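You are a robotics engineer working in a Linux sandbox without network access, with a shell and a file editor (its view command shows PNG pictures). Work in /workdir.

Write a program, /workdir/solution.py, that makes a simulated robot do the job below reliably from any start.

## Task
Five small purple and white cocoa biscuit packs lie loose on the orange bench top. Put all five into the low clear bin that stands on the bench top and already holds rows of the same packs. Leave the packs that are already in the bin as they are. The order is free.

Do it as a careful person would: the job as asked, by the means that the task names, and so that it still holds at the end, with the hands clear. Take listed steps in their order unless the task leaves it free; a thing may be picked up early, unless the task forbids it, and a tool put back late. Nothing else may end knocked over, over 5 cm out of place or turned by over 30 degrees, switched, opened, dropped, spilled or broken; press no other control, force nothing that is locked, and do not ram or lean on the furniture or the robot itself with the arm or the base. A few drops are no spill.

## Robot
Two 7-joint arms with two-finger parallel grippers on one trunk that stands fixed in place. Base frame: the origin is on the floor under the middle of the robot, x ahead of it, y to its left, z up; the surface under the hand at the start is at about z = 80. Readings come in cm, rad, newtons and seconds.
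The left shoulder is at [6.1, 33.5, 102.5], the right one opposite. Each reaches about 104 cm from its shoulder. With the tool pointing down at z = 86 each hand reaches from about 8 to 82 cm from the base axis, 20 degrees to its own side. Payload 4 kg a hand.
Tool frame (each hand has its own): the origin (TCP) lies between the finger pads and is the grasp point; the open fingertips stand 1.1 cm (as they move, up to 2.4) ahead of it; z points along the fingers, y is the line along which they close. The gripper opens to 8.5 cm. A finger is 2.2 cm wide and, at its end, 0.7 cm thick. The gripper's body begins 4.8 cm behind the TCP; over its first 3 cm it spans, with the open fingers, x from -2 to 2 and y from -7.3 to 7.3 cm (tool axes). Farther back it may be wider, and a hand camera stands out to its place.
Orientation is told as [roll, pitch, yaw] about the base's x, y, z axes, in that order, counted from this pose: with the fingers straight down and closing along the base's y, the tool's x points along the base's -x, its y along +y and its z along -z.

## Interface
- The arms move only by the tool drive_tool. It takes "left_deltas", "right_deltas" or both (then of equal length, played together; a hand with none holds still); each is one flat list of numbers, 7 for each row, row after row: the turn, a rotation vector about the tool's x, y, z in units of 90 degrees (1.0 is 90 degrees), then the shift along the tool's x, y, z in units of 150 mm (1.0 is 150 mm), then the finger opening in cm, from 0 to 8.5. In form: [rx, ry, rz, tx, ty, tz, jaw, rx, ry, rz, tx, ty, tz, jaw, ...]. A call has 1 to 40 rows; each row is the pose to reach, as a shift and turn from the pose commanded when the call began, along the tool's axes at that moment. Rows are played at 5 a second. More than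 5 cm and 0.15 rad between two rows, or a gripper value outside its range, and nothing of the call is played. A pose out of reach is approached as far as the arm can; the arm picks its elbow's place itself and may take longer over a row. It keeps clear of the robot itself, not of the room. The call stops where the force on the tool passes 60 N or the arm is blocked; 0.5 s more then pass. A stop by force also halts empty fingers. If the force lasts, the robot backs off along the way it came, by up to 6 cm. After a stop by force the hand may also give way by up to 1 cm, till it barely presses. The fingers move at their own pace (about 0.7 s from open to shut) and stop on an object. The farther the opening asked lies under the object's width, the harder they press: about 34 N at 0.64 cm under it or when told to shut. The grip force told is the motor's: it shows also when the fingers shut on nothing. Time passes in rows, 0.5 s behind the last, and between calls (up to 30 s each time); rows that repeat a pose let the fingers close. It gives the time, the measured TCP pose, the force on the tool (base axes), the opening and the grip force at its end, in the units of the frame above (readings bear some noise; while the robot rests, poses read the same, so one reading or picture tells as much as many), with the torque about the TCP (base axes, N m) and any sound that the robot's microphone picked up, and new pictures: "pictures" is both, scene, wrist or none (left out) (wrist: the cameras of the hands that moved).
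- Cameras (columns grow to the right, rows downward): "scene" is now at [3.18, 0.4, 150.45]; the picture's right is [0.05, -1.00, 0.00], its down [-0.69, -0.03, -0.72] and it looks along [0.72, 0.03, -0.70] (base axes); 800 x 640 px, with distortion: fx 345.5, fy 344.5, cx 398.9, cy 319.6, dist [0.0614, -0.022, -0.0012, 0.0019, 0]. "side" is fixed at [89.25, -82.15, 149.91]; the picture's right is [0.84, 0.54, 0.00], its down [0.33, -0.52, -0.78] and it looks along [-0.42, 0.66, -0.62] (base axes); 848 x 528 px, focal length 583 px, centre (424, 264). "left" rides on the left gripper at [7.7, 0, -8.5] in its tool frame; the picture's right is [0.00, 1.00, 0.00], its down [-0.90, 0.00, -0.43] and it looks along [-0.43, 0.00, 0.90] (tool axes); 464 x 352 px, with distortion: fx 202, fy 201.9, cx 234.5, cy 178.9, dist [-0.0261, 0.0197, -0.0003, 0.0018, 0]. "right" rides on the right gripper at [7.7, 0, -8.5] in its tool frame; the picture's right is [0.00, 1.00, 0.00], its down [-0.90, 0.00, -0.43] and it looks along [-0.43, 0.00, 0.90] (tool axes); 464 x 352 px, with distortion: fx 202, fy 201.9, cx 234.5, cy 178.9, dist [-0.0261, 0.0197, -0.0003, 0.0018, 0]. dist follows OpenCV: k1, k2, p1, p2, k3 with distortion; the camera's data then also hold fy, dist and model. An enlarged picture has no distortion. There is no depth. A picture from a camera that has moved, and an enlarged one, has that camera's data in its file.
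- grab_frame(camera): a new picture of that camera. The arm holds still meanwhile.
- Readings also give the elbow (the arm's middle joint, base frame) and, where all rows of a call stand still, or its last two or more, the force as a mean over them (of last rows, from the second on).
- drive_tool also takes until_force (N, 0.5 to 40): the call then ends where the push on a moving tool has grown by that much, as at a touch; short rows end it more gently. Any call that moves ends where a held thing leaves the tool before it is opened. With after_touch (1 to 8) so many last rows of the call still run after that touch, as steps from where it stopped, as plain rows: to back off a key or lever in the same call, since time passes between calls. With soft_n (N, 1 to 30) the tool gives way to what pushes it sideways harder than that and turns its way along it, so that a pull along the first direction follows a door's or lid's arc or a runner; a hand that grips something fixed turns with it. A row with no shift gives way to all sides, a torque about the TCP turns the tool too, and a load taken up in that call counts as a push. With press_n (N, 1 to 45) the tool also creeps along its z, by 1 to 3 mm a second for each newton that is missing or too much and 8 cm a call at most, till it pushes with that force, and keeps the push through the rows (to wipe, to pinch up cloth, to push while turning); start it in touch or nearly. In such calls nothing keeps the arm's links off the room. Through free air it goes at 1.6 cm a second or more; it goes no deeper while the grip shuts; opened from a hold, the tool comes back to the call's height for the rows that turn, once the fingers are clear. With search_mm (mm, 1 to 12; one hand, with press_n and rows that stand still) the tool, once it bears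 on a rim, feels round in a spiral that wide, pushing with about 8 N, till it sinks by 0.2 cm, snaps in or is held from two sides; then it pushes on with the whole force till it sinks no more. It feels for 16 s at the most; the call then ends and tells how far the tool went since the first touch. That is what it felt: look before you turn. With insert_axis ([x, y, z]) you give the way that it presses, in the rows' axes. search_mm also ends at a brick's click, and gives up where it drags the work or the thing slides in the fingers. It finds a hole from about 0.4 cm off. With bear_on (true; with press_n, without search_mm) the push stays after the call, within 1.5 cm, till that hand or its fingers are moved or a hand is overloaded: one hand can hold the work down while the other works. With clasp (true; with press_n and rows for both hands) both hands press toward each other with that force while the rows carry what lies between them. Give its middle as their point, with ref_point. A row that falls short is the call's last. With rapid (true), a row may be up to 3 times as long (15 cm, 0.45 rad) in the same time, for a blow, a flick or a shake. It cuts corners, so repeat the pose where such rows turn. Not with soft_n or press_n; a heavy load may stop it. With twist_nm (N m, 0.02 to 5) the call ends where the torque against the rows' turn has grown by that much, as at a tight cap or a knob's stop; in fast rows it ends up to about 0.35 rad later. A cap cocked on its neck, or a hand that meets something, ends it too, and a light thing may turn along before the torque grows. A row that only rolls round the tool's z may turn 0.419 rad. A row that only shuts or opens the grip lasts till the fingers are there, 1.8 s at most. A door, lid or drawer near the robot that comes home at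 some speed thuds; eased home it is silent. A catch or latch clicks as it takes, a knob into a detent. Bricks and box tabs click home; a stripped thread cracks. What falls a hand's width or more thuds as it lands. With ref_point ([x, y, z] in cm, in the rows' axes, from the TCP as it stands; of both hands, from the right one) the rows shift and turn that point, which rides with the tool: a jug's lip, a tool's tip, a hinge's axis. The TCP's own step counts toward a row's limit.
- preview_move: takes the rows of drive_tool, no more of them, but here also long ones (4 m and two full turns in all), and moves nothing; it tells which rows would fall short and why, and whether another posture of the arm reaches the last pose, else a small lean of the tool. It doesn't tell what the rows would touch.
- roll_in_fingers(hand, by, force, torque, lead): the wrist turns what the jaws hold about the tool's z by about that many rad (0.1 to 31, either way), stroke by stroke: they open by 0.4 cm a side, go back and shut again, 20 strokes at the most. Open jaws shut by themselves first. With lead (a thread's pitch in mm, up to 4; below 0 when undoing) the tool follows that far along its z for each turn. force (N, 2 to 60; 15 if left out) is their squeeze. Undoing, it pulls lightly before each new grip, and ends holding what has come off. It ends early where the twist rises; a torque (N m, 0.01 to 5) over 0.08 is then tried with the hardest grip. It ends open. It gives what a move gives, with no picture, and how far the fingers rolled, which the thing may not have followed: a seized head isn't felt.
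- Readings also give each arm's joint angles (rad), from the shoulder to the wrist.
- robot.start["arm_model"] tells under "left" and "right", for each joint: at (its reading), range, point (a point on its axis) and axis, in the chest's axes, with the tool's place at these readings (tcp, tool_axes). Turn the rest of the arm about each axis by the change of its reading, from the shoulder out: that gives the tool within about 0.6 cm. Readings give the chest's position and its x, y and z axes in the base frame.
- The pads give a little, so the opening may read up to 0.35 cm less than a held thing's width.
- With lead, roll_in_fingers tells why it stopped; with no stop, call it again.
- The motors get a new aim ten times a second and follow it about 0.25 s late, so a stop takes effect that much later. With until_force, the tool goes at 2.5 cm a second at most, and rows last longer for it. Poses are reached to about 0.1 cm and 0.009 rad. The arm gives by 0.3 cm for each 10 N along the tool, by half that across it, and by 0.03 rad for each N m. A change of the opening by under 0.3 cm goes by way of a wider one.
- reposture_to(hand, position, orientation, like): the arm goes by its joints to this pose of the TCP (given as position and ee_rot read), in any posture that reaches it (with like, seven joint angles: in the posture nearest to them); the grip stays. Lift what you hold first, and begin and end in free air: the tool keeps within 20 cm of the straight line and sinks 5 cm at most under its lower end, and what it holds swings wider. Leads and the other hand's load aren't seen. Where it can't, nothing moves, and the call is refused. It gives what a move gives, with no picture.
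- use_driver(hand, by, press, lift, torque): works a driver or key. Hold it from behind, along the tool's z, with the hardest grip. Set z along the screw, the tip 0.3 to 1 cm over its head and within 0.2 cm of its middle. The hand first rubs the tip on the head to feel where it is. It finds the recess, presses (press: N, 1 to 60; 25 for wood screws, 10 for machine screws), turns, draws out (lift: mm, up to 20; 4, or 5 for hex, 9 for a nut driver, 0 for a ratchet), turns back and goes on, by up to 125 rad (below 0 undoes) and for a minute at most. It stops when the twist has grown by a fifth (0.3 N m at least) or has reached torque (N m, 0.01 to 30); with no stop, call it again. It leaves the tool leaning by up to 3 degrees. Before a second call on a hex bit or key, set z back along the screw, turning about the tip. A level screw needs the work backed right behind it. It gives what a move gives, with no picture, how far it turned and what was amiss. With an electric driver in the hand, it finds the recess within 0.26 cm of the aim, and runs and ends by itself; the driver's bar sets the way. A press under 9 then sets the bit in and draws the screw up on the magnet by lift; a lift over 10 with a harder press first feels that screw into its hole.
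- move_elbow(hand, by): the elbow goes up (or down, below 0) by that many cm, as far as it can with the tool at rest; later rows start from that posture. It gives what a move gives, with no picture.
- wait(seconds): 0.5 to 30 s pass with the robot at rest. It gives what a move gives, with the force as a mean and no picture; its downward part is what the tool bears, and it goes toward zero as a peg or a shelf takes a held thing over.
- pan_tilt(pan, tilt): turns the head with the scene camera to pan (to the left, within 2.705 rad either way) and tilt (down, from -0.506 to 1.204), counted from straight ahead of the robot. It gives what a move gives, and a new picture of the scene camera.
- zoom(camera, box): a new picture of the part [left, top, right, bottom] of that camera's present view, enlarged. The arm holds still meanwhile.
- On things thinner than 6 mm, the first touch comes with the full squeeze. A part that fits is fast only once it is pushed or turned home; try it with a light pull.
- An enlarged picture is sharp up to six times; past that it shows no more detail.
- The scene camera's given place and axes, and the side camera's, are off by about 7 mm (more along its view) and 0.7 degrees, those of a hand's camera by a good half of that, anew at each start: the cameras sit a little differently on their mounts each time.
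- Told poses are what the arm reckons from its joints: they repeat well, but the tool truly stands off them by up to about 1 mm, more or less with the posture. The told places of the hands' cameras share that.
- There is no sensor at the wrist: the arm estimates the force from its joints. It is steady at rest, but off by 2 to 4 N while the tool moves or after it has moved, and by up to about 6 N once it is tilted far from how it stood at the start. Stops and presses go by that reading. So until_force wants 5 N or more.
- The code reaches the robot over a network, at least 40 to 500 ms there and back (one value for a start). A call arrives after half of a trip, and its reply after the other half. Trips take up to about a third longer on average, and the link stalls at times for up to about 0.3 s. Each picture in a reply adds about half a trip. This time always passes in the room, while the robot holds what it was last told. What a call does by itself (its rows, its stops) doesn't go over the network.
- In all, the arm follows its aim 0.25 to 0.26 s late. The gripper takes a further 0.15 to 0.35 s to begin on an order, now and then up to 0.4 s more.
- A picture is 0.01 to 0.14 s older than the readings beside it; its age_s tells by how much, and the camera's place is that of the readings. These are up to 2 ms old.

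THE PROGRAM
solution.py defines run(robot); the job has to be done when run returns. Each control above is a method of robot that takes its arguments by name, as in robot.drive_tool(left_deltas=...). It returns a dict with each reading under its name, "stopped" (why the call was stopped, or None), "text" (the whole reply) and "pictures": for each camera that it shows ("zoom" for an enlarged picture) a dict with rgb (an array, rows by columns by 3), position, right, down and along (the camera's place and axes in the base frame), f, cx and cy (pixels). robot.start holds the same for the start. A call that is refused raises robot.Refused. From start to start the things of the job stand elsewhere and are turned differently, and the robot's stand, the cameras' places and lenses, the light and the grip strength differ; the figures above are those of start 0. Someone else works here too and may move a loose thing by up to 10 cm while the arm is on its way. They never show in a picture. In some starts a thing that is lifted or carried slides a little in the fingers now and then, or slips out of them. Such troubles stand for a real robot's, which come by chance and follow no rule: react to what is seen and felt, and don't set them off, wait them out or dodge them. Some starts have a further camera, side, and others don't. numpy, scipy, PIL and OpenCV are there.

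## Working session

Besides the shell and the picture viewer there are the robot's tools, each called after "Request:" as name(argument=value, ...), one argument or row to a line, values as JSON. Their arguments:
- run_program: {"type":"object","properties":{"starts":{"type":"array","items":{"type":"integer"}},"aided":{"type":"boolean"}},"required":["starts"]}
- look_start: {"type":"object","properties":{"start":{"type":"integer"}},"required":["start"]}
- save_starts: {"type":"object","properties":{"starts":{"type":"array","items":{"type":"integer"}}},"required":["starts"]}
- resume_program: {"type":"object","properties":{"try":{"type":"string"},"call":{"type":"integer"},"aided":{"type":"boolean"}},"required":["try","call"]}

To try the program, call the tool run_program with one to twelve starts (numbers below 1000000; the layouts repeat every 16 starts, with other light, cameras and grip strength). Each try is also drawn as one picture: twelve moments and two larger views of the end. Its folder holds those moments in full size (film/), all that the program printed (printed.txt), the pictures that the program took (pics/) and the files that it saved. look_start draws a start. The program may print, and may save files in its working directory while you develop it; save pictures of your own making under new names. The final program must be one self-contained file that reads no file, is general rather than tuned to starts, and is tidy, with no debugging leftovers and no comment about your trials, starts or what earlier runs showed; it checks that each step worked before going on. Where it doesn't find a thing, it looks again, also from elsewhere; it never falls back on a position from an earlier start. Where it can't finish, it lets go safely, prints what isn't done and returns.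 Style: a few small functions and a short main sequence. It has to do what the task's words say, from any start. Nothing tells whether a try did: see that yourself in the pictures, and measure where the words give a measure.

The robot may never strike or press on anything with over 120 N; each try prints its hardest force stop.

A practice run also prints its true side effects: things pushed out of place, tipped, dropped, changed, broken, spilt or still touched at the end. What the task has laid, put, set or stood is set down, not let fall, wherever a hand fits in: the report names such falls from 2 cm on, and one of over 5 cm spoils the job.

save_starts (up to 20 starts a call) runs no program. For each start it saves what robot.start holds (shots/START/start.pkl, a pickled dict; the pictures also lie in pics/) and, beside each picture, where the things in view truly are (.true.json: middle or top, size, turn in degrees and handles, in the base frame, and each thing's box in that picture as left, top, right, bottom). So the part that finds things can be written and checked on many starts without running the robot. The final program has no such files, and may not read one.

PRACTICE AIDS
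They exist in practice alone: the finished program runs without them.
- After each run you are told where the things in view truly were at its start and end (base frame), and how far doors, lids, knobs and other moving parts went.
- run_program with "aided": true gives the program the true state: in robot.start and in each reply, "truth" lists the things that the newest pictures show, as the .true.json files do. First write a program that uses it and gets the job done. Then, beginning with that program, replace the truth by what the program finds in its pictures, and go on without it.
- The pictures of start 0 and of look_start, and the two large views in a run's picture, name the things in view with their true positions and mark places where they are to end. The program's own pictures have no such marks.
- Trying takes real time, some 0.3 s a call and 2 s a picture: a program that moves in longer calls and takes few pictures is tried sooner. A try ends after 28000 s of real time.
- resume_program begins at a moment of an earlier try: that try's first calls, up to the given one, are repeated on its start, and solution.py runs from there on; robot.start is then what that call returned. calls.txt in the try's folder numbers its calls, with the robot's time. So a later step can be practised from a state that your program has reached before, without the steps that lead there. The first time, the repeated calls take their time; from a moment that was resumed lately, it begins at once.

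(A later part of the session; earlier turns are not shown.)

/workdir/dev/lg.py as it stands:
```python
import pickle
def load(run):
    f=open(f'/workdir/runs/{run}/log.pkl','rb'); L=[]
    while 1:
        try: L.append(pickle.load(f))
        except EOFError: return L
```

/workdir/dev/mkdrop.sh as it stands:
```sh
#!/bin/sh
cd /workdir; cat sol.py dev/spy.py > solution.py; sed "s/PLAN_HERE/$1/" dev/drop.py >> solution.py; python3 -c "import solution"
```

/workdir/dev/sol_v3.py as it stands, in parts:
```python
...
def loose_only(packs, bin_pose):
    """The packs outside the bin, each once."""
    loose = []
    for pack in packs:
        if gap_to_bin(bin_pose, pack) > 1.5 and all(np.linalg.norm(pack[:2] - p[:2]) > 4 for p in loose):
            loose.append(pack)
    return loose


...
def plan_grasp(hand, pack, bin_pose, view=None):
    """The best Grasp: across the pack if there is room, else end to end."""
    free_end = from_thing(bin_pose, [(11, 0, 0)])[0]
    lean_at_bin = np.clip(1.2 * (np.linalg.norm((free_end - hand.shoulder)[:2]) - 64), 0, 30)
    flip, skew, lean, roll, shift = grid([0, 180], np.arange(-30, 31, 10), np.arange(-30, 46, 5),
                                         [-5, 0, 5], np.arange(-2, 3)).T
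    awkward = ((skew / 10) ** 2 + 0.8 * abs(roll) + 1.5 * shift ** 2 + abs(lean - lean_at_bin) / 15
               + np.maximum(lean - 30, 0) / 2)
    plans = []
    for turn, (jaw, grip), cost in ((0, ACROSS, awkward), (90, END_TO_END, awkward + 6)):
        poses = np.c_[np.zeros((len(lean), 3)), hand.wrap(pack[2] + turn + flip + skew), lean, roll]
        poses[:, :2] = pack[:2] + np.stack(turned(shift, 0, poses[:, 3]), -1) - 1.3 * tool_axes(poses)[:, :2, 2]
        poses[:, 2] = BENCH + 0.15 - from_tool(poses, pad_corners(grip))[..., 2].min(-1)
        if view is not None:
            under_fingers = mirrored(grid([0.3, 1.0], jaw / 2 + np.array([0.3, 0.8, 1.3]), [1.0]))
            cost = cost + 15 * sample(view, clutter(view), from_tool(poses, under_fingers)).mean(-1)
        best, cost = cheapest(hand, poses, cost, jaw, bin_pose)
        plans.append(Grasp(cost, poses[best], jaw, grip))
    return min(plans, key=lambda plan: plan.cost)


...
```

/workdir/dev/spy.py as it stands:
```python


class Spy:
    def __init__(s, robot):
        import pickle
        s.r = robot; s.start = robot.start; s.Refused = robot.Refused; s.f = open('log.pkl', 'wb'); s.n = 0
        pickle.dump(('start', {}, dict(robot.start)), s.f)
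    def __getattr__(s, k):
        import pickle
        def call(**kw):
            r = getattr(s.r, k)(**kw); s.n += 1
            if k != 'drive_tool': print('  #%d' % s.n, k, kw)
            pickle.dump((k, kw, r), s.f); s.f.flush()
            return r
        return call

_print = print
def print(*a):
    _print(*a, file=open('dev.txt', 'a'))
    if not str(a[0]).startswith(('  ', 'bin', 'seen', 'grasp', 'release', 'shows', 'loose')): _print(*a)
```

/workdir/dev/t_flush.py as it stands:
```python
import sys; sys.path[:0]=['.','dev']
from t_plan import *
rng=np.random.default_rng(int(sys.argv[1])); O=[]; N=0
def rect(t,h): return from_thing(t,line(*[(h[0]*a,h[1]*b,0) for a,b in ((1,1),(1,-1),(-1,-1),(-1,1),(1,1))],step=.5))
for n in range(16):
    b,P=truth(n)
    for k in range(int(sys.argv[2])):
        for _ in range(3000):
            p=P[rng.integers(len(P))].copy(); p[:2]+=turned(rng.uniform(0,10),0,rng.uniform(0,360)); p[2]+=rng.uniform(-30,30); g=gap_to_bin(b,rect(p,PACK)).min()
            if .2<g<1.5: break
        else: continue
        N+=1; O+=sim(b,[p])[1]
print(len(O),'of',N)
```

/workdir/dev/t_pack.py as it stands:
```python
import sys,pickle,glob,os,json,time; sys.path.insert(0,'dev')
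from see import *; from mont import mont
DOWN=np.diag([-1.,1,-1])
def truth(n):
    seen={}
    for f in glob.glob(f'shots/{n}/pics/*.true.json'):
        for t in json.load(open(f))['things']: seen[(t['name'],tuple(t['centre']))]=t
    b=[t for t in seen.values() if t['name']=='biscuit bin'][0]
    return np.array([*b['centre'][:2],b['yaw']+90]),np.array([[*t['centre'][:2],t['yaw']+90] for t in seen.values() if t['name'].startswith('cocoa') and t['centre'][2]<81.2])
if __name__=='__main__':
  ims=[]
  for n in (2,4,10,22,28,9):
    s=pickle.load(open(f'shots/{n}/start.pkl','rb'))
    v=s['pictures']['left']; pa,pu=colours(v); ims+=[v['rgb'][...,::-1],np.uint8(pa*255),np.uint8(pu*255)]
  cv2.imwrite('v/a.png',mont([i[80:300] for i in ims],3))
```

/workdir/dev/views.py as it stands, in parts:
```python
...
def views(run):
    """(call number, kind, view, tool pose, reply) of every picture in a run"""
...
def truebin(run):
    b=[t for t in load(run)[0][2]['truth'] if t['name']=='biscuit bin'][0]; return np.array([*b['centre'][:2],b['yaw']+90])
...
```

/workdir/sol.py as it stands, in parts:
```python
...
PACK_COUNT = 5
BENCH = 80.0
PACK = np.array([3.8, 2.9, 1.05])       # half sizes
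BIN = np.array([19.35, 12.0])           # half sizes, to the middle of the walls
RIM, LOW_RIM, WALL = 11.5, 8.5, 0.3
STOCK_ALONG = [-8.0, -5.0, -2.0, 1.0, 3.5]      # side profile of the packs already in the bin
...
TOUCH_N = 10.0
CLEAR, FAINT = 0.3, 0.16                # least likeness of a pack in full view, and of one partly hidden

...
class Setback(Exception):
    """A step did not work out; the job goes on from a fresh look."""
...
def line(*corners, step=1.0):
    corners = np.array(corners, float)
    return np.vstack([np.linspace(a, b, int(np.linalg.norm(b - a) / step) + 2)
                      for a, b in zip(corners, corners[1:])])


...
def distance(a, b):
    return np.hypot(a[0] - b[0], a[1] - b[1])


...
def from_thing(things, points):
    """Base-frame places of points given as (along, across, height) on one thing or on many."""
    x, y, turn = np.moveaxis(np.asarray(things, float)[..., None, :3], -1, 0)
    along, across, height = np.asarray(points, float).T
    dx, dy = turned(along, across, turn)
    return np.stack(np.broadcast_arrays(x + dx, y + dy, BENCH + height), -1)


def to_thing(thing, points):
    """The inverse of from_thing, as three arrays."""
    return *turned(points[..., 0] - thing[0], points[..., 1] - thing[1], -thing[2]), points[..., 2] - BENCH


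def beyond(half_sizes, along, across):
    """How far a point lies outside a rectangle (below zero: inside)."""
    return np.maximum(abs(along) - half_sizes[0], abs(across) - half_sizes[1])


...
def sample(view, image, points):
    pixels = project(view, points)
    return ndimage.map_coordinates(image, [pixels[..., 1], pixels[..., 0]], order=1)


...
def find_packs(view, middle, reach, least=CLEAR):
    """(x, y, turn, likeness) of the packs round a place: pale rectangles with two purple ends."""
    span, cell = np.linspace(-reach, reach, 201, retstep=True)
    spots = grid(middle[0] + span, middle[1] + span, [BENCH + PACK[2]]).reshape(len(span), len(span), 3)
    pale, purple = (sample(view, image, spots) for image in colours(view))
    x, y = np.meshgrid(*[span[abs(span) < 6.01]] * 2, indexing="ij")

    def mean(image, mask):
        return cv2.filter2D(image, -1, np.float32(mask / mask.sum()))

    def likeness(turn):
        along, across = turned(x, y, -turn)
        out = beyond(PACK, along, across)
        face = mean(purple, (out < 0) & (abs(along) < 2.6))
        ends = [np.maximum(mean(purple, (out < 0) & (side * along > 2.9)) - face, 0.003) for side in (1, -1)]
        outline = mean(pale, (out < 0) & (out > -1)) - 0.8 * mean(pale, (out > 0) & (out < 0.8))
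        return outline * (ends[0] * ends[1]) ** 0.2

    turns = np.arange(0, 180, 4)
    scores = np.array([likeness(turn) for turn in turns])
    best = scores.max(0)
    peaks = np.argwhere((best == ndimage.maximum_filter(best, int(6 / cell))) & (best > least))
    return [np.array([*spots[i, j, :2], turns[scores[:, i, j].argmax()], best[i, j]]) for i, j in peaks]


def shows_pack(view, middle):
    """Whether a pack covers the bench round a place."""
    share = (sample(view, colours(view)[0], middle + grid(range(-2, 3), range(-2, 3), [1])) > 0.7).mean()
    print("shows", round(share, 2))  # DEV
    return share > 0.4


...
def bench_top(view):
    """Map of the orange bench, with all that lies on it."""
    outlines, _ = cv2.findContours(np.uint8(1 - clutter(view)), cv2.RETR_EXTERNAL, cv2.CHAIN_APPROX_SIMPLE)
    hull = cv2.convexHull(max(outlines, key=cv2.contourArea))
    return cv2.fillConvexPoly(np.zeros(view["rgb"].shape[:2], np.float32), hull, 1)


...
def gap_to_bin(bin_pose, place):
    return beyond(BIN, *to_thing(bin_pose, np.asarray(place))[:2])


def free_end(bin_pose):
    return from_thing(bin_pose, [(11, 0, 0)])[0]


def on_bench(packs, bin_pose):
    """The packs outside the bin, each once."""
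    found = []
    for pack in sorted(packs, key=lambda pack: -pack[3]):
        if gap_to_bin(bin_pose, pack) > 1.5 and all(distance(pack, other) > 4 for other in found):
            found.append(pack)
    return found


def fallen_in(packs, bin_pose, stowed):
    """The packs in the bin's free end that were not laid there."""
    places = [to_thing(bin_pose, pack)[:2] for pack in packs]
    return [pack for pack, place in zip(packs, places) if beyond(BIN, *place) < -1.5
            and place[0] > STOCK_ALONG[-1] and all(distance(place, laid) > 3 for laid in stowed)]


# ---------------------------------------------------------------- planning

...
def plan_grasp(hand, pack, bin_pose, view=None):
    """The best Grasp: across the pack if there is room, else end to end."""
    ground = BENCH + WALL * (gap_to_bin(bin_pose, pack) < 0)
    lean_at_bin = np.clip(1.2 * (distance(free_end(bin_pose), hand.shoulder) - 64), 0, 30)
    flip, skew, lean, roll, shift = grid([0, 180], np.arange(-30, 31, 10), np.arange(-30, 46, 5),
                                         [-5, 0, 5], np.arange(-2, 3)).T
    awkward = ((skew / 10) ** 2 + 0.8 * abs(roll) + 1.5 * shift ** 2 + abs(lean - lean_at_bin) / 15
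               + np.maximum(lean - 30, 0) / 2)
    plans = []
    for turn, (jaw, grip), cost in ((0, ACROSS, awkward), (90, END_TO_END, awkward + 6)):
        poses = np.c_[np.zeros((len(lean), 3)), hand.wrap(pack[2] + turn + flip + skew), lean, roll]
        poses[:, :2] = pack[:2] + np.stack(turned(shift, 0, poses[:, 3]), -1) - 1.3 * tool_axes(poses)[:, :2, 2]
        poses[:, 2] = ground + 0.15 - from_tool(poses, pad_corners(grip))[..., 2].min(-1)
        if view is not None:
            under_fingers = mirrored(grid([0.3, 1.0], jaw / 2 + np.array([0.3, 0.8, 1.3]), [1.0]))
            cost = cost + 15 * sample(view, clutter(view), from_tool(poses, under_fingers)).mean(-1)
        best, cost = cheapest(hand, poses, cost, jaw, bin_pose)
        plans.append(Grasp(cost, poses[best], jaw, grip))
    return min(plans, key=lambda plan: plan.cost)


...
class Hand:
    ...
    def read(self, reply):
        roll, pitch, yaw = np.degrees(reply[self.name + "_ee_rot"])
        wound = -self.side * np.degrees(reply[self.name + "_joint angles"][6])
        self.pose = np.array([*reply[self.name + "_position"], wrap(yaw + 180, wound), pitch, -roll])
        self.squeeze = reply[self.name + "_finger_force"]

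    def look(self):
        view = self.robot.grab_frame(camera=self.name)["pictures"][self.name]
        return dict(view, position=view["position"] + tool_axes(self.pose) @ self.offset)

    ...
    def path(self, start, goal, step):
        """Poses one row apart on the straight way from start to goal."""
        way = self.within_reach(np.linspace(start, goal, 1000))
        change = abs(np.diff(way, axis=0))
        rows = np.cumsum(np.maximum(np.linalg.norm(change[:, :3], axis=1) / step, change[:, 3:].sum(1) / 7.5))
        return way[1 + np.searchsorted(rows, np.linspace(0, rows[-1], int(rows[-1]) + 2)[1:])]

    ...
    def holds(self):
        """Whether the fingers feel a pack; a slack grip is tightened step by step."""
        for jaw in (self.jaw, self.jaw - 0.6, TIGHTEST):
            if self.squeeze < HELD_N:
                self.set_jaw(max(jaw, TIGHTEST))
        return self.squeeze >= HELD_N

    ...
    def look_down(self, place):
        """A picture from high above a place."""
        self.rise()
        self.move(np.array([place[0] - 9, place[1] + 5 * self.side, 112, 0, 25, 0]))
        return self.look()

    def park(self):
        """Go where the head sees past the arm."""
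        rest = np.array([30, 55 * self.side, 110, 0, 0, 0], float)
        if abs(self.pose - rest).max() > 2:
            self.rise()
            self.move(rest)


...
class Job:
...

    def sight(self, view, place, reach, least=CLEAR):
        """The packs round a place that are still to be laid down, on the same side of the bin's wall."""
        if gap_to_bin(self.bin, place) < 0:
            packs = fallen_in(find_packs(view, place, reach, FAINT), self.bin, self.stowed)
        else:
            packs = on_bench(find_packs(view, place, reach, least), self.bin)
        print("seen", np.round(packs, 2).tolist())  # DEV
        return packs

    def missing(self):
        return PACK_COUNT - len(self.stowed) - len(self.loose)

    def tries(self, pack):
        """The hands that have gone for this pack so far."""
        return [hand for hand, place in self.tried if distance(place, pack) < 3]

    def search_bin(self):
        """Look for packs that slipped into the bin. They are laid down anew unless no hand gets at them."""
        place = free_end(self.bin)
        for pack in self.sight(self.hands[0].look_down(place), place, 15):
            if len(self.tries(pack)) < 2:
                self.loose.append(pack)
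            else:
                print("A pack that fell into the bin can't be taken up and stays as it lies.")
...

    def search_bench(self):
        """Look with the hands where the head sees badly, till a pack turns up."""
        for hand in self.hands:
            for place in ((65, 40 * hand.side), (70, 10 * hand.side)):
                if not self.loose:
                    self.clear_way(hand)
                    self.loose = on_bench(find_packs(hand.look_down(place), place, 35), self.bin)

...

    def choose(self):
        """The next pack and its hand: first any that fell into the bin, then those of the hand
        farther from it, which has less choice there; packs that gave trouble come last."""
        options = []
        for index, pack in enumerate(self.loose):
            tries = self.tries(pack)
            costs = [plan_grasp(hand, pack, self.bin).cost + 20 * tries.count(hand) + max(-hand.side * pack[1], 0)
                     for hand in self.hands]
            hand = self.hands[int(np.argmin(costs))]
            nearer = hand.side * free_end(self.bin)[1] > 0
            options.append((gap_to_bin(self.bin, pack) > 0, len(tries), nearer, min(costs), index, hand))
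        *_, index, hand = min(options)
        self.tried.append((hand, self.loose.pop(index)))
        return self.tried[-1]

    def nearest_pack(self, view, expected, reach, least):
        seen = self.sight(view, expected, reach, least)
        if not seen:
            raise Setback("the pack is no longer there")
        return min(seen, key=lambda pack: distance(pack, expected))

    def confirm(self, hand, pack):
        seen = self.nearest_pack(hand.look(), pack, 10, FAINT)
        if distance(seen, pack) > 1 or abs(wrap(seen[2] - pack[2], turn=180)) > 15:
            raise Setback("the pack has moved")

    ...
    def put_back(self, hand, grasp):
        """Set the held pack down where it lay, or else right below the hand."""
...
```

View /workdir/v/a.png

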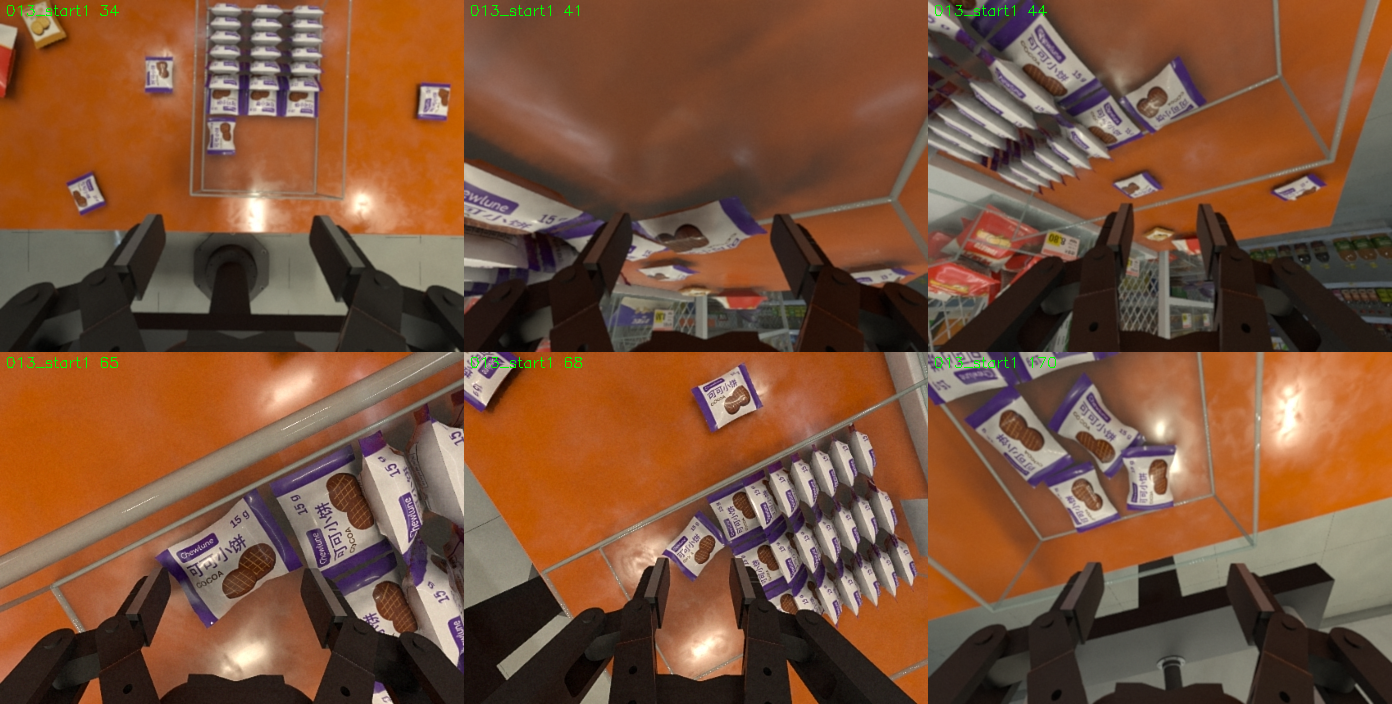

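```bash
cd /workdir && cp sol.py dev/sol_v4.py && python3 - <<'E'
s=open('sol.py').read()
def rep(a,b):
    global s
    assert s.count(a)==1,(s.count(a),a)
    s=s.replace(a,b)
def between(a,b): return s[s.index(a):s.index(b)]
rep("poses[:, 2] = ground + 0.15","poses[:, 2] = BENCH + 0.15")
rep("    ground = BENCH + WALL * (gap_to_bin(bin_pose, pack) < 0)\n","")
rep(between('def fallen_in','# ---------------------------------------------------------------- planning'),'')
rep(between('    def sight','    def search_bench'),'''    def missing(self):
        return PACK_COUNT - len(self.stowed) - len(self.loose)

    def search_bin(self):
        """Note the packs that slipped into the bin, so that the others are laid beside them."""
        place = free_end(self.bin)
        for pack in find_packs(self.hands[0].look_down(place), place, 15, FAINT):
            spot = to_thing(self.bin, pack)[:2]
            inside = beyond(BIN, *spot) < -1.5 and spot[0] > STOCK_ALONG[-1]
            if inside and self.missing() > 0 and all(distance(spot, laid) > 3.5 for laid in self.stowed):
                print("A pack has slipped into the bin; it stays as it lies.")
                self.stowed.append([*spot, pack[2] - self.bin[2], WALL + PACK[2]])

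''')
rep('''    return [np.array([*spots[i, j, :2], turns[scores[:, i, j].argmax()], best[i, j]]) for i, j in peaks]
''','''    packs = [np.array([*spots[i, j, :2], turns[scores[:, i, j].argmax()], best[i, j]]) for i, j in peaks]
    return sorted(packs, key=lambda pack: -pack[3])
''')
rep('''    for pack in sorted(packs, key=lambda pack: -pack[3]):
''','''    for pack in packs:
''')
rep(between('    def choose','    def confirm'),'''    def choose(self):
        """The next pack and its hand. The hand farther from the bin goes first, as it has less
        choice there, and packs that gave trouble come last."""
        options = []
        for index, pack in enumerate(self.loose):
            tries = [hand for hand, place in self.tried if distance(place, pack) < 3]
            costs = [plan_grasp(hand, pack, self.bin).cost + 20 * tries.count(hand) + max(-hand.side * pack[1], 0)
                     for hand in self.hands]
            hand = self.hands[int(np.argmin(costs))]
            options.append((len(tries), hand.side * free_end(self.bin)[1] > 0, min(costs), index, hand))
        *_, index, hand = min(options)
        self.tried.append((hand, self.loose.pop(index)))
        return self.tried[-1]

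    def nearest_pack(self, view, expected, reach, least):
        seen = on_bench(find_packs(view, expected, reach, least), self.bin)
        print("seen", np.round(seen, 2).tolist())  # DEV
        if not seen:
            raise Setback("the pack is no longer there")
        return min(seen, key=lambda pack: distance(pack, expected))

''')
open('sol.py','w').write(s)
E
python3 dev/fake.py
cat > dev/t_moved.py <<'E'
import sys,os; sys.path.insert(0,'/workdir/dev')
from views import *
def rect(t,h): return from_thing(t,line(*[(h[0]*a,h[1]*b,0) for a,b in ((1,1),(1,-1),(-1,-1),(-1,1),(1,1))],step=.5))
from t_pack import truth
from sol import *
for d in sys.argv[1:]:
    f=d+'/dev.txt' if os.path.exists(d+'/dev.txt') else d+'/printed.txt'; t=open(f).read()
    if 'has moved' not in t: continue
    b=truth(int(d.split('start')[1])%16)[0]
    Ls=[np.array(eval(l[6:])) for l in t.split('\n') if l.startswith('loose')]
    for p in Ls[1]:
        dd=np.linalg.norm(Ls[0][:,:2]-p[:2],axis=1)
        if dd.min()>1.5:
            gone=[q for q in Ls[0] if np.linalg.norm(Ls[1][:,:2]-q[:2],axis=1).min()>1.5]; q=min(gone,key=lambda q:distance(q,p))
            print(d,len(Ls[1]),q[:3],'->',p[:3],round(distance(p,q),1),'gap bin',gap_to_bin(b,rect(p,PACK)).min().round(1),'nearest',np.sort(np.linalg.norm(Ls[1][:,:2]-p[:2],axis=1))[1:2].round(1))
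E
python3 dev/t_moved.py runs/009* runs/010* runs/011*; sed -i 's/O+=sim(b,\[p\])\[1\]/O+=sim(b,[p],True)[1]/' dev/t_flush.py; python3 dev/t_flush.py 1 2 | cut -d'>' -f1
```

```text
0 193 107 ['All packs lie in the bin.']
2 197 107 ['All packs lie in the bin.']
9 188 107 ['All packs lie in the bin.']
runs/009_start10 5 [60.06 30.56  0.  ] -> [ 57.4   23.72 176.  ] 7.3 gap bin 15.2 nearest [12.2]
runs/009_start2 5 [69.18 40.82  8.  ] -> [60.82 43.48  8.  ] 8.8 gap bin 17.0 nearest [14.5]
runs/010_start4 3 [52.46 29.8  28.  ] -> [54.74 36.64 24.  ] 7.2 gap bin 20.2 nearest [83.5]
runs/011_start17 4 [74.12 14.22  0.  ] -> [79.06 15.36  0.  ] 5.1 gap bin 7.0 nearest [32.8]
runs/011_start18 1 [ 78.3  -24.32  72.  ] -> [ 82.86 -25.46  72.  ] 4.7 gap bin 12.7 nearest []
runs/011_start20 5 [75.64 14.6   0.  ] -> [75.26  8.36  0.  ] 6.3 gap bin 3.3 nearest [18.5]
runs/011_start29 4 [65.38 35.88  0.  ] -> [73.74 34.74  0.  ] 8.4 gap bin 24.2 nearest [20.9]
runs/011_start41 2 [ 57.02 -48.04 144.  ] -> [ 53.98 -41.2  144.  ] 7.5 gap bin 11.1 nearest [29.6]
   r [ 74. -32.  17.] c7.7 [ 74.  -32.5  82.6 107.1  15.    0. ] 8.2 clr 1.5 -
   r [ 74. -32.  21.] c7.8 [ 73.8 -32.6  82.6 110.5  15.    0. ] 8.2 clr 1.5 -
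   l [83. 10. 13.] c8.9 [ 82.4  10.2  82.6 -67.1  30.    0. ] 8.2 clr 1.4 -
   l [ 77.  10. -17.] c11.7 [ 77.2  10.2  82.7 -87.   25.    0. ] 8.2 clr 2.5 -
   l [75. 21. 28.] c3.1 [76.2 21.2 82.5 38.4  0.   0. ] 7.4 clr 1.2 -
   l [75. 20. 26.] c7.6 [75.8 20.7 82.5 35.9  0.   0. ] 7.4 clr 0.7 -
   l [68. 18. -2.] c6.9 [ 68.2  18.4  82.6 -92.2  15.    0. ] 8.2 clr 1.5 -
   l [60. 19. 63.] c1.6 [ 59.9  19.4  82.7  62.5 -15.    0. ] 7.4 clr 1.5 -
   l [ 68.   9. -17.] c6.7 [  67.9    9.1   82.6 -107.3   30.     0. ] 8.2 clr 2.7 -
   l [74.  7. 28.] c7.2 [ 73.9   7.4  82.6 -72.   30.    0. ] 8.2 clr 1.3 -
   r [ 52. -18. 156.] c7.0 [ 51.4 -18.8  82.6  66.2  20.    0. ] 8.2 clr 1.2 -
   r [ 50. -19. 110.] c1.1 [ 50.3 -19.1  82.7 109.7  15.    0. ] 7.4 clr 1.6 -
   r [ 70. -32. 245.] c0.2 [ 69.8 -32.1  82.7  65.4  20.    0. ] 7.4 clr 2.1 -
   r [ 74. -31. 225.] c1.4 [ 73.9 -31.3  82.7  54.6  25.    0. ] 7.4 clr 1.4 -
   l [  49.   18. -100.] c0.6 [  49.3   18.2   82.7 -100.3   15.     0. ] 7.4 clr 1.6 -
   l [ 48.  18. -52.] c0.2 [ 47.4  18.4  82.7 -52.2  15.    0. ] 7.4 clr 1.6 -
   r [ 55. -15. 140.] c3.4 [ 55.2 -15.   82.7 129.9  25.    0. ] 7.4 clr 1.3 -
   r [ 63. -14. 122.] c1.9 [ 63.4 -14.6  82.7 112.1  15.    0. ] 7.4 clr 1.6 -
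   l [ 84.  11. -28.] c1.8 [ 84.1  11.6  82.7 -38.   20.    0. ] 7.4 clr 1.4 -
   r [ 67. -23.  -2.] c6.5 [ 66.6 -23.   82.6  87.8  15.    0. ] 8.2 clr 1.5 -
   r [ 64. -24. -29.] c4.0 [ 64.7 -24.7  82.7 -39.  -25.    0. ] 7.4 clr 1.3 -
   r [ 61. -27.  93.] c1.0 [ 61.4 -27.6  82.7  92.6  15.    0. ] 7.4 clr 1.6 -
   l [ 63.   9. 223.] c4.3 [  63.5   10.1   82.7 -126.7   25.     0. ] 7.4 clr 1.4 -
   l [ 68.  17. -19.] c6.9 [ 66.8  17.8  82.7 -39.   25.    0. ] 7.4 clr 1.3 -
   r [ 40. -20. -82.] c1.0 [ 39.8 -20.1  82.7  97.6  15.    0. ] 7.4 clr 1.6 -
   r [ 57. -28. -77.] c0.9 [ 56.7 -28.1  82.6 -77.2 -10.    0. ] 7.4 clr 1.5 -
   r [ 52. -23. -49.] c6.4 [ 50.7 -22.1  82.7 -39.   30.    0. ] 7.4 clr 1.0 -
   r [ 63. -29. 232.] c1.4 [ 63.2 -29.3  82.7  52.1  20.    0. ] 7.4 clr 1.5 -
   r [ 57. -28. 268.] c1.4 [ 57.4 -28.5  82.7 -92.2 -15.    0. ] 7.4 clr 2.0 -
   r [ 58. -19. -33.] c4.1 [ 58.3 -19.2  82.7 137.4  30.    0. ] 7.4 clr 1.2 -
   l [77. 16. 26.] c6.2 [ 77.   16.1  82.7 -64.   25.    0. ] 8.2 clr 1.4 -
31 of 31
```

```bash
cd /workdir && cat > dev/t_fp.py <<'E'
import sys; sys.path.insert(0,'/workdir/dev')
from t_pack import truth
from views import *
np.set_printoptions(linewidth=200,suppress=True)
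for run in sys.argv[1:]:
    run=run.split('/')[-1]; b,P=truth(int(run.split('start')[1])%16); Z=[x for x in views(run) if x[1]=='zoom'][:3]; F=[]
    for x,y in zip(Z,(45,0,-45)):
        m=bench_top(x[2])
        F+=[np.r_[f,sample(x[2],m,np.array([[*f[:2],81]]))] for f in find_packs(x[2],(65,y),38,0.1) if gap_to_bin(b,f)>1.5]
    F=np.array(F); d=np.linalg.norm(F[:,None,:2]-P[:,:2],axis=-1); bad=F[d.min(1)>4]; bad=bad[np.argsort(-bad[:,3])]
    print(run,'true',np.sort([(F[:,3]*F[:,4])[d[:,i]<4].max() for i in range(len(P))])[:2].round(2),'false',bad[:2,[0,1,3,4]].round(2).tolist())
E
python3 dev/t_fp.py runs/009* runs/010* runs/011*
```

```text
009_start1 true [0.57 0.62] false [[79.44, -68.94, 0.22, 1.0], [27.0, 38.0, 0.21, 0.0]]
009_start10 true [0.55 0.61] false [[72.6, -64.0, 0.21, 1.0], [79.06, 44.62, 0.19, 1.0]]
009_start2 true [0.46 0.59] false [[78.68, -65.52, 0.21, 1.0], [90.46, -65.9, 0.2, 1.0]]
009_start3 true [0.37 0.55] false [[77.92, -64.38, 0.2, 1.0], [84.76, 43.86, 0.17, 1.0]]
009_start6 true [0.56 0.58] false [[27.0, 38.0, 0.23, 0.0], [76.4, -68.94, 0.23, 1.0]]
009_start9 true [0.38 0.53] false [[80.58, -62.1, 0.21, 1.0], [91.22, -61.72, 0.18, 1.0]]
010_start11 true [0.58 0.59] false [[73.36, -65.52, 0.22, 1.0], [84.76, -65.9, 0.2, 1.0]]
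010_start12 true [0.46 0.59] false [[72.6, -57.92, 0.23, 1.0], [83.62, -57.92, 0.19, 1.0]]
010_start13 true [0.52 0.62] false [[78.68, -60.2, 0.22, 1.0], [90.08, -60.58, 0.2, 1.0]]
010_start14 true [0.53 0.56] false [[72.22, -62.1, 0.19, 1.0], [94.64, 12.7, 0.19, 0.0]]
010_start15 true [0.44 0.59] false [[80.96, -57.54, 0.22, 1.0], [91.98, -57.92, 0.19, 1.0]]
010_start4 true [0.49 0.52] false [[84.76, 37.78, 0.15, 1.0], [84.76, 37.62, 0.14, 1.0]]
010_start5 true [0.58 0.59] false [[74.88, -64.0, 0.22, 1.0], [86.28, -64.38, 0.19, 1.0]]
010_start7 true [0.47 0.65] false [[77.92, -65.9, 0.21, 1.0], [89.7, -66.28, 0.2, 1.0]]
010_start8 true [0.61 0.63] false [[71.08, -60.58, 0.22, 1.0], [82.1, -60.96, 0.21, 1.0]]
011_start13 true [0.52 0.62] false [[78.68, -60.2, 0.22, 1.0], [90.08, -60.58, 0.21, 1.0]]
011_start16 true [0.57 0.58] false [[72.6, -64.38, 0.22, 1.0], [84.0, -64.76, 0.19, 1.0]]
011_start17 true [0.57 0.6 ] false [[27.0, 38.0, 0.2, 0.0], [76.4, -70.08, 0.2, 1.0]]
011_start18 true [0.42 0.53] false [[78.68, -65.14, 0.18, 1.0], [84.76, 43.86, 0.16, 1.0]]
011_start19 true [0.38 0.57] false [[77.92, -63.62, 0.22, 1.0], [89.32, -64.0, 0.18, 1.0]]
011_start20 true [0.55 0.58] false [[27.0, 38.0, 0.18, 0.0], [89.7, -71.6, 0.18, 1.0]]
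011_start21 true [0.51 0.56] false [[95.02, 11.94, 0.2, 0.0], [72.22, -64.38, 0.2, 1.0]]
011_start22 true [0.61 0.61] false [[77.16, -70.84, 0.21, 1.0], [27.0, 38.0, 0.19, 0.0]]
011_start25 true [0.47 0.61] false [[84.76, -65.14, 0.22, 1.0], [96.54, -65.52, 0.2, 1.0]]
011_start29 true [0.57 0.63] false [[79.44, -59.82, 0.19, 1.0], [91.22, -59.82, 0.18, 1.0]]
011_start31 true [0.49 0.64] false [[83.24, -60.2, 0.2, 1.0], [95.02, -60.2, 0.19, 1.0]]
011_start41 true [0.41 0.6 ] false [[81.34, -65.52, 0.19, 1.0], [27.0, 38.0, 0.18, 0.0]]
```

```bash
cd /workdir && python3 - <<'E'
s=open('sol.py').read()
a="        face = mean(purple, (out < 0) & (abs(along) < 2.6))\n"
assert a in s
s=s.replace(a,"        face = np.maximum(mean(purple, (out < 0) & (abs(along) < 2.6)), 0)\n")
open('sol.py','w').write(s)
E
python3 dev/t_fp.py runs/009* runs/010* runs/011* | cut -c1-75
cat > dev/t_fp2.py <<'E'
import sys; sys.path.insert(0,'/workdir/dev')
from t_pack import truth
from views import *
np.set_printoptions(linewidth=200,suppress=True)
for run in sys.argv[1:]:
    run=run.split('/')[-1]; b=truebin(run); good=[]; bad=[]
    for i,k,v,p,r in views(run):
        if p is None or i<5 or p[2]<95 or (gap_to_bin(b,p)<0 and p[2]<100): continue
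        T=np.array([t['centre'] for t in r['truth'] if t['name'].startswith('cocoa')]+[[0,0,0]])
        if (T[:,2]>88).any(): continue
        for f in on_bench(find_packs(v,p,15 if p[2]<100 else 35,0.1),b):
            if np.linalg.norm(T[:,:2]-f[:2],axis=1).min()>5: bad.append(f[[3,0,1]].round(2).tolist()+[i])
            elif distance(f,p)<3: good.append(f[3].round(2))
    print(run,len(good),min(good),sorted(bad)[-2:])
E
python3 dev/t_fp2.py runs/011*
```

```text
009_start1 true [0.57 0.62] false [[70.7, 62.1, 0.13, 1.0]]
009_start10 true [0.55 0.61] false [[99.58, 46.14, 0.12, 0.0], [66.52, 30.5
009_start2 true [0.45 0.59] false []
009_start3 true [0.37 0.55] false [[52.84, 15.74, 0.13, 1.0], [52.84, 15.58
009_start6 true [0.55 0.57] false []
009_start9 true [0.38 0.53] false [[93.12, 4.56, 0.1, 1.0]]
010_start11 true [0.58 0.59] false [[60.44, -38.0, 0.13, 1.0], [56.26, -27.
010_start12 true [0.46 0.59] false [[102.62, 52.6, 0.18, 0.0]]
010_start13 true [0.52 0.6 ] false []
010_start14 true [0.53 0.56] false [[102.62, 47.66, 0.18, 0.0]]
010_start15 true [0.44 0.59] false []
010_start4 true [0.49 0.52] false []
010_start5 true [0.57 0.58] false [[102.24, 46.52, 0.17, 0.0]]
010_start7 true [0.45 0.63] false []
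010_start8 true [0.61 0.63] false [[102.24, 49.18, 0.16, 0.0]]
011_start13 true [0.52 0.61] false []
011_start16 true [0.57 0.58] false [[102.62, 45.76, 0.17, 0.0]]
011_start17 true [0.56 0.58] false []
011_start18 true [0.42 0.53] false [[84.38, -41.58, 0.11, 1.0]]
011_start19 true [0.38 0.57] false [[53.22, 15.74, 0.12, 1.0], [49.42, 15.7
011_start20 true [0.55 0.58] false [[62.34, 61.34, 0.11, 1.0]]
011_start21 true [0.51 0.56] false [[99.58, 44.62, 0.13, 0.0], [103.0, 38.0
011_start22 true [0.61 0.61] false [[72.6, -30.02, 0.1, 1.0]]
011_start25 true [0.47 0.61] false []
011_start29 true [0.57 0.63] false []
011_start31 true [0.49 0.64] false []
011_start41 true [0.41 0.6 ] false []
011_start13 5 0.53 []
011_start16 5 0.47 [[0.18, 45.43, 45.11, 14]]
011_start17 6 0.5 [[0.17, 83.79, -54.34, 87]]
011_start18 6 0.48 [[0.12, 18.24, 8.41, 12], [0.12, 80.88, 20.42, 35]]
011_start19 5 0.48 [[0.14, 80.94, 20.09, 56]]
011_start20 6 0.49 [[0.11, 81.32, 9.97, 25], [0.13, 70.97, 4.39, 65]]
011_start21 5 0.56 []
011_start22 5 0.52 [[0.12, 49.84, 36.68, 34]]
011_start25 5 0.51 []
011_start29 6 0.49 []
011_start31 5 0.54 [[0.12, 85.71, 25.1, 14]]
011_start41 6 0.54 []
```

```bash
cd /workdir && sed -i 's/^CLEAR, FAINT = 0.3, 0.16                #/CLEAR, FAINT = 0.28, 0.16               #/' sol.py && python3 dev/t_fp2.py runs/012_start3 runs/013_start50 runs/012_start15; sed -n '14,42p' sol.py; sed -n '/^class Job/,$p' sol.py
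```

```text
012_start3 5 0.49 []
013_start50 5 0.47 []
012_start15 6 0.46 []

PACK_COUNT = 5
BENCH = 80.0
PACK = np.array([3.8, 2.9, 1.05])       # half sizes
BIN = np.array([19.35, 12.0])           # half sizes, to the middle of the walls
RIM, LOW_RIM, WALL = 11.5, 8.5, 0.3
STOCK_ALONG = [-8.0, -5.0, -2.0, 1.0, 3.5]      # side profile of the packs already in the bin
STOCK_HEIGHT = [5.8, 5.0, 3.2, 2.6, 2.0]
SLOTS = np.array([(7.9, -7.0), (7.9, 0.0), (7.9, 7.0), (14.7, -3.4), (14.7, 3.4)])

SHOULDER = np.array([6.1, 33.5, 102.5])
UPPER_ARM, FOREARM, WRIST_TO_TCP, REACH = 42.1, 31.4, 31.0, 72.3
OPEN, TIGHTEST = 8.5, 1.8
ACROSS, END_TO_END = (7.4, 3.0), (8.2, 4.0)     # opening and grip; the packs are soft bags
HELD_N = 0.45
TRAVEL_Z = BENCH + RIM + 5.5
TOUCH_N = 10.0
CLEAR, FAINT = 0.28, 0.16               # least likeness of a pack in full view, and of one partly hidden

Fit = namedtuple("Fit", "pose score")
Grasp = namedtuple("Grasp", "cost pose opening grip")


class Setback(Exception):
    """A step did not work out; the job goes on from a fresh look."""


# ---------------------------------------------------------------- geometry

class Job:
    def __init__(self, robot):
        self.robot = robot
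        self.hands = [Hand(robot, "left"), Hand(robot, "right")]
        self.head = robot.pan_tilt(pan=0.0, tilt=0.85)["pictures"]["scene"]
        self.bin = self.bin_by_head = None
        self.loose = []
        self.stowed = []        # (along, across, turn, height) in the bin
        self.tried = []         # (hand, pack)

    def clear_way(self, hand):
        for other in self.hands:
            if other is not hand:
                other.park()

    def bin_is_in_place(self):
        if self.bin is None:
            return False
        pose, score = fit_bin(head_zoom(self.robot, self.head, self.bin, 25), self.bin_by_head)
        return score > 0.1 and abs(pose - self.bin_by_head).max() < 1.2

    def locate_bin(self, hand):
        """Find the bin with the head, then measure it from above with the more exact hand camera."""
        self.clear_way(None)
        guesses = guess_bin(head_zoom(self.robot, self.head, (65, 0), 40))
        view = head_zoom(self.robot, self.head, np.mean(guesses, 0), 30)
        rough = [fit_bin(view, guess) for guess in guesses]
        likeliest = np.argmax([fit.score for fit in rough])
        for shift in (0, -6, 6):
            view = hand.look_down(rough[likeliest].pose[:2] + shift)
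            exact = [fit_bin(view, fit.pose) for fit in rough]
            before, likeliest = likeliest, np.argmax([a.score + b.score for a, b in zip(rough, exact)])
            if likeliest == before and exact[likeliest].score > 0.13:
                self.bin, self.bin_by_head = exact[likeliest].pose, rough[likeliest].pose
                return
        raise Setback("the bin is not found")

    def missing(self):
        return PACK_COUNT - len(self.stowed) - len(self.loose)

    def search_bin(self):
        """Note the packs that slipped into the bin, so that the others are laid beside them."""
        place = free_end(self.bin)
        for pack in find_packs(self.hands[0].look_down(place), place, 15, FAINT):
            spot = to_thing(self.bin, pack)[:2]
            inside = beyond(BIN, *spot) < -1.5 and spot[0] > STOCK_ALONG[-1]
            if inside and self.missing() > 0 and all(distance(spot, laid) > 3.5 for laid in self.stowed):
                print("A pack has slipped into the bin; it stays as it lies.")
                self.stowed.append([*spot, pack[2] - self.bin[2], WALL + PACK[2]])

    def search_bench(self):
        """Look with the hands where the head sees badly, till a pack turns up."""
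        for hand in self.hands:
            for place in ((65, 40 * hand.side), (70, 10 * hand.side)):
                if not self.loose:
                    self.clear_way(hand)
                    self.loose = on_bench(find_packs(hand.look_down(place), place, 35), self.bin)

    def survey(self):
        """Find the bin and the packs that are still to be laid in it."""
        self.clear_way(None)
        for hand in self.hands:
            hand.jaw = OPEN
        packs = [pack for y in (45, 0, -45)
                 for pack in find_packs(head_zoom(self.robot, self.head, (65, y), 35), (65, y), 38)]
        if not self.bin_is_in_place():
            self.locate_bin(self.hands[0])
        self.loose = on_bench(packs, self.bin)
        if self.missing() > 0:
            self.search_bin()
        if self.missing() > 0:
            self.search_bench()
        print("loose", np.round(self.loose, 2).tolist())  # DEV

    def choose(self):
        """The next pack and its hand. The hand farther from the bin goes first, as it has less
        choice there, and packs that gave trouble come last."""
        options = []
        for index, pack in enumerate(self.loose):
            tries = [hand for hand, place in self.tried if distance(place, pack) < 3]
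            costs = [plan_grasp(hand, pack, self.bin).cost + 20 * tries.count(hand) + max(-hand.side * pack[1], 0)
                     for hand in self.hands]
            hand = self.hands[int(np.argmin(costs))]
            options.append((len(tries), hand.side * free_end(self.bin)[1] > 0, min(costs), index, hand))
        *_, index, hand = min(options)
        self.tried.append((hand, self.loose.pop(index)))
        return self.tried[-1]

    def nearest_pack(self, view, expected, reach, least):
        seen = on_bench(find_packs(view, expected, reach, least), self.bin)
        print("seen", np.round(seen, 2).tolist())  # DEV
        if not seen:
            raise Setback("the pack is no longer there")
        return min(seen, key=lambda pack: distance(pack, expected))

    def confirm(self, hand, pack):
        seen = self.nearest_pack(hand.look(), pack, 10, FAINT)
        if distance(seen, pack) > 1 or abs(wrap(seen[2] - pack[2], turn=180)) > 15:
            raise Setback("the pack has moved")

    def aim(self, hand, pack):
        """Hover over a pack till the hand camera has it right below; gives the pack and its Grasp."""
        view, expected = None, None
        for _ in range(5):
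            grasp = plan_grasp(hand, pack, self.bin, view)
            print("grasp", round(grasp.cost, 1), grasp.pose.round(1).tolist(), grasp.opening)  # DEV
            if not np.isfinite(grasp.cost):
                raise Setback("there is no room to grip a pack")
            if view is not None and distance(pack, expected) < 3:
                return pack, grasp
            hand.jaw = grasp.opening
            hand.move(above(grasp.pose))
            view = hand.look()
            expected, pack = pack, self.nearest_pack(view, pack, 15, CLEAR)
        raise Setback("the pack does not lie still")

    def pick(self, hand, pack, grasp):
        hand.jaw = grasp.opening
        hand.approach(grasp.pose, self.bin)
        self.confirm(hand, pack)
        hand.feel_to(grasp.pose)
        self.confirm(hand, pack)
        hand.set_jaw(grasp.grip)
        hand.holds()
        hand.rise()
        hand.look()  # DEV
        if not hand.holds():
            raise Setback("the pack did not come along")

    def place(self, hand, pack, grasp, release, lying):
        hand.move(above(release), step=3)
        if not self.bin_is_in_place():
            self.locate_bin(hand)
            release, lying = plan_release(hand, pack, grasp, self.bin, self.stowed)
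        print("release", release.round(1).tolist(), "lying", lying.round(1), from_thing(self.bin, [lying[[0, 1, 3]]]).round(1))  # DEV
        hand.look()  # DEV
        if not hand.holds():
            raise Setback("the pack was lost on the way")
        hand.approach(release, self.bin)
        hand.feel_to(release)
        hand.look()  # DEV
        if not hand.holds():
            raise Setback("the pack was lost over its place")
        hand.set_jaw(grasp.opening - 1)
        hand.rise()
        if not shows_pack(hand.look(), from_thing(self.bin, [lying[[0, 1, 3]]])[0]):
            raise Setback("the pack is not seen where it was laid")
        self.stowed.append(lying)

    def put_back(self, hand, grasp):
        """Set the held pack down where it lay, or else right below the hand."""
        with suppress(Setback):
            hand.rise()
            hand.approach(grasp.pose, self.bin)
        with suppress(Setback):
            hand.feel_to(above(hand.goal, grasp.pose[2] + 0.3))
        hand.set_jaw(grasp.opening)

    def transfer(self, hand, pack):
        """Take one pack from the bench and lay it in the bin."""
        self.clear_way(hand)
        pack, grasp = self.aim(hand, pack)
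        release, lying = plan_release(hand, pack, grasp, self.bin, self.stowed)
        try:
            self.pick(hand, pack, grasp)
            self.place(hand, pack, grasp, release, lying)
        finally:
            if hand.jaw <= grasp.grip and hand.holds():
                self.put_back(hand, grasp)


def run(robot):
    robot = Spy(robot)  # DEV
    job = Job(robot)
    for _ in range(4 * PACK_COUNT):
        try:
            if not job.loose:
                job.survey()
            if not job.loose:
                break
            job.transfer(*job.choose())
        except (Setback, robot.Refused) as trouble:
            print("Looking again:", trouble)
            job.loose = []
    job.hands[0].look_down(from_thing(job.bin, [(6, 0, 0)])[0])  # DEV
    for hand in job.hands:
        with suppress(Setback):
            hand.park()
    left = PACK_COUNT - len(job.stowed)
    print(f"Not done: {left} of the packs could not be laid in the bin." if left > 0 else "All packs lie in the bin.")
```

```bash
cd /workdir && python3 - <<'E'
import re
s=open('sol.py').read()
def rep(a,b):
    global s
    assert s.count(a)==1,(s.count(a),a)
    s=s.replace(a,b)
rep('''the job goes on from a fresh look."""

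''','''the job goes on from a fresh look."""


def require(fact, trouble):
    if not fact:
        raise Setback(trouble)

''')
s,n=re.subn(r'if not (.+):\n +raise Setback\(("[^"]+")\)',r'require(\1, \2)',s); print(n)
rep('''        hand.holds()
''','''        require(hand.holds(), "the fingers closed on nothing")
''')
rep('''        require(shows_pack(hand.look(), from_thing(self.bin, [lying[[0, 1, 3]]])[0]), "the pack is not seen where it was laid")
''','''        spot = from_thing(self.bin, [lying[[0, 1, 3]]])[0]
        require(shows_pack(hand.look(), spot), "the pack is not seen where it was laid")
''')
rep('''                self.put_back(hand, grasp)

''','''                self.put_back(hand, grasp)

    def finish(self):
        self.hands[0].look_down(from_thing(self.bin, [(6, 0, 0)])[0])  # DEV
        for hand in self.hands:
            with suppress(Setback):
                hand.park()
        left = max(PACK_COUNT - len(self.stowed), len(self.loose))
        print(f"Not done: {left} of the packs could not be laid in the bin." if left else "All packs lie in the bin.")

''')
s=s[:s.index('    job.hands[0].look_down')]+'    job.finish()\n'
open('sol.py','w').write(s)
E
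grep -n "require(" sol.py | cut -c1-140; awk 'length>120 && !/# DEV/' sol.py; python3 dev/fake.py
dev/mkdrop.sh "{(63.1,-8.8):{(0,1):0.3,(2,1):1.0,(4,3):0.4}, (70.1,-6.5):{(0,1):0.85,(1,1):0.6}, (71,-1):{(0,1):0.7,(2,1):0.8,(4,3):0.5}}"
```

```text
8
41:def require(fact, trouble):
377:    require(keep.any(), "the bin's free end is out of reach")
390:    require(np.isfinite(cost), "the hand finds no room in the bin")
616:        require(seen, "the pack is no longer there")
630:            require(np.isfinite(grasp.cost), "there is no room to grip a pack")
646:        require(hand.holds(), "the fingers closed on nothing")
649:        require(hand.holds(), "the pack did not come along")
658:        require(hand.holds(), "the pack was lost on the way")
662:        require(hand.holds(), "the pack was lost over its place")
666:        require(shows_pack(hand.look(), spot), "the pack is not seen where it was laid")
0 193 107 ['All packs lie in the bin.']
2 197 107 ['All packs lie in the bin.']
9 188 107 ['All packs lie in the bin.']
```

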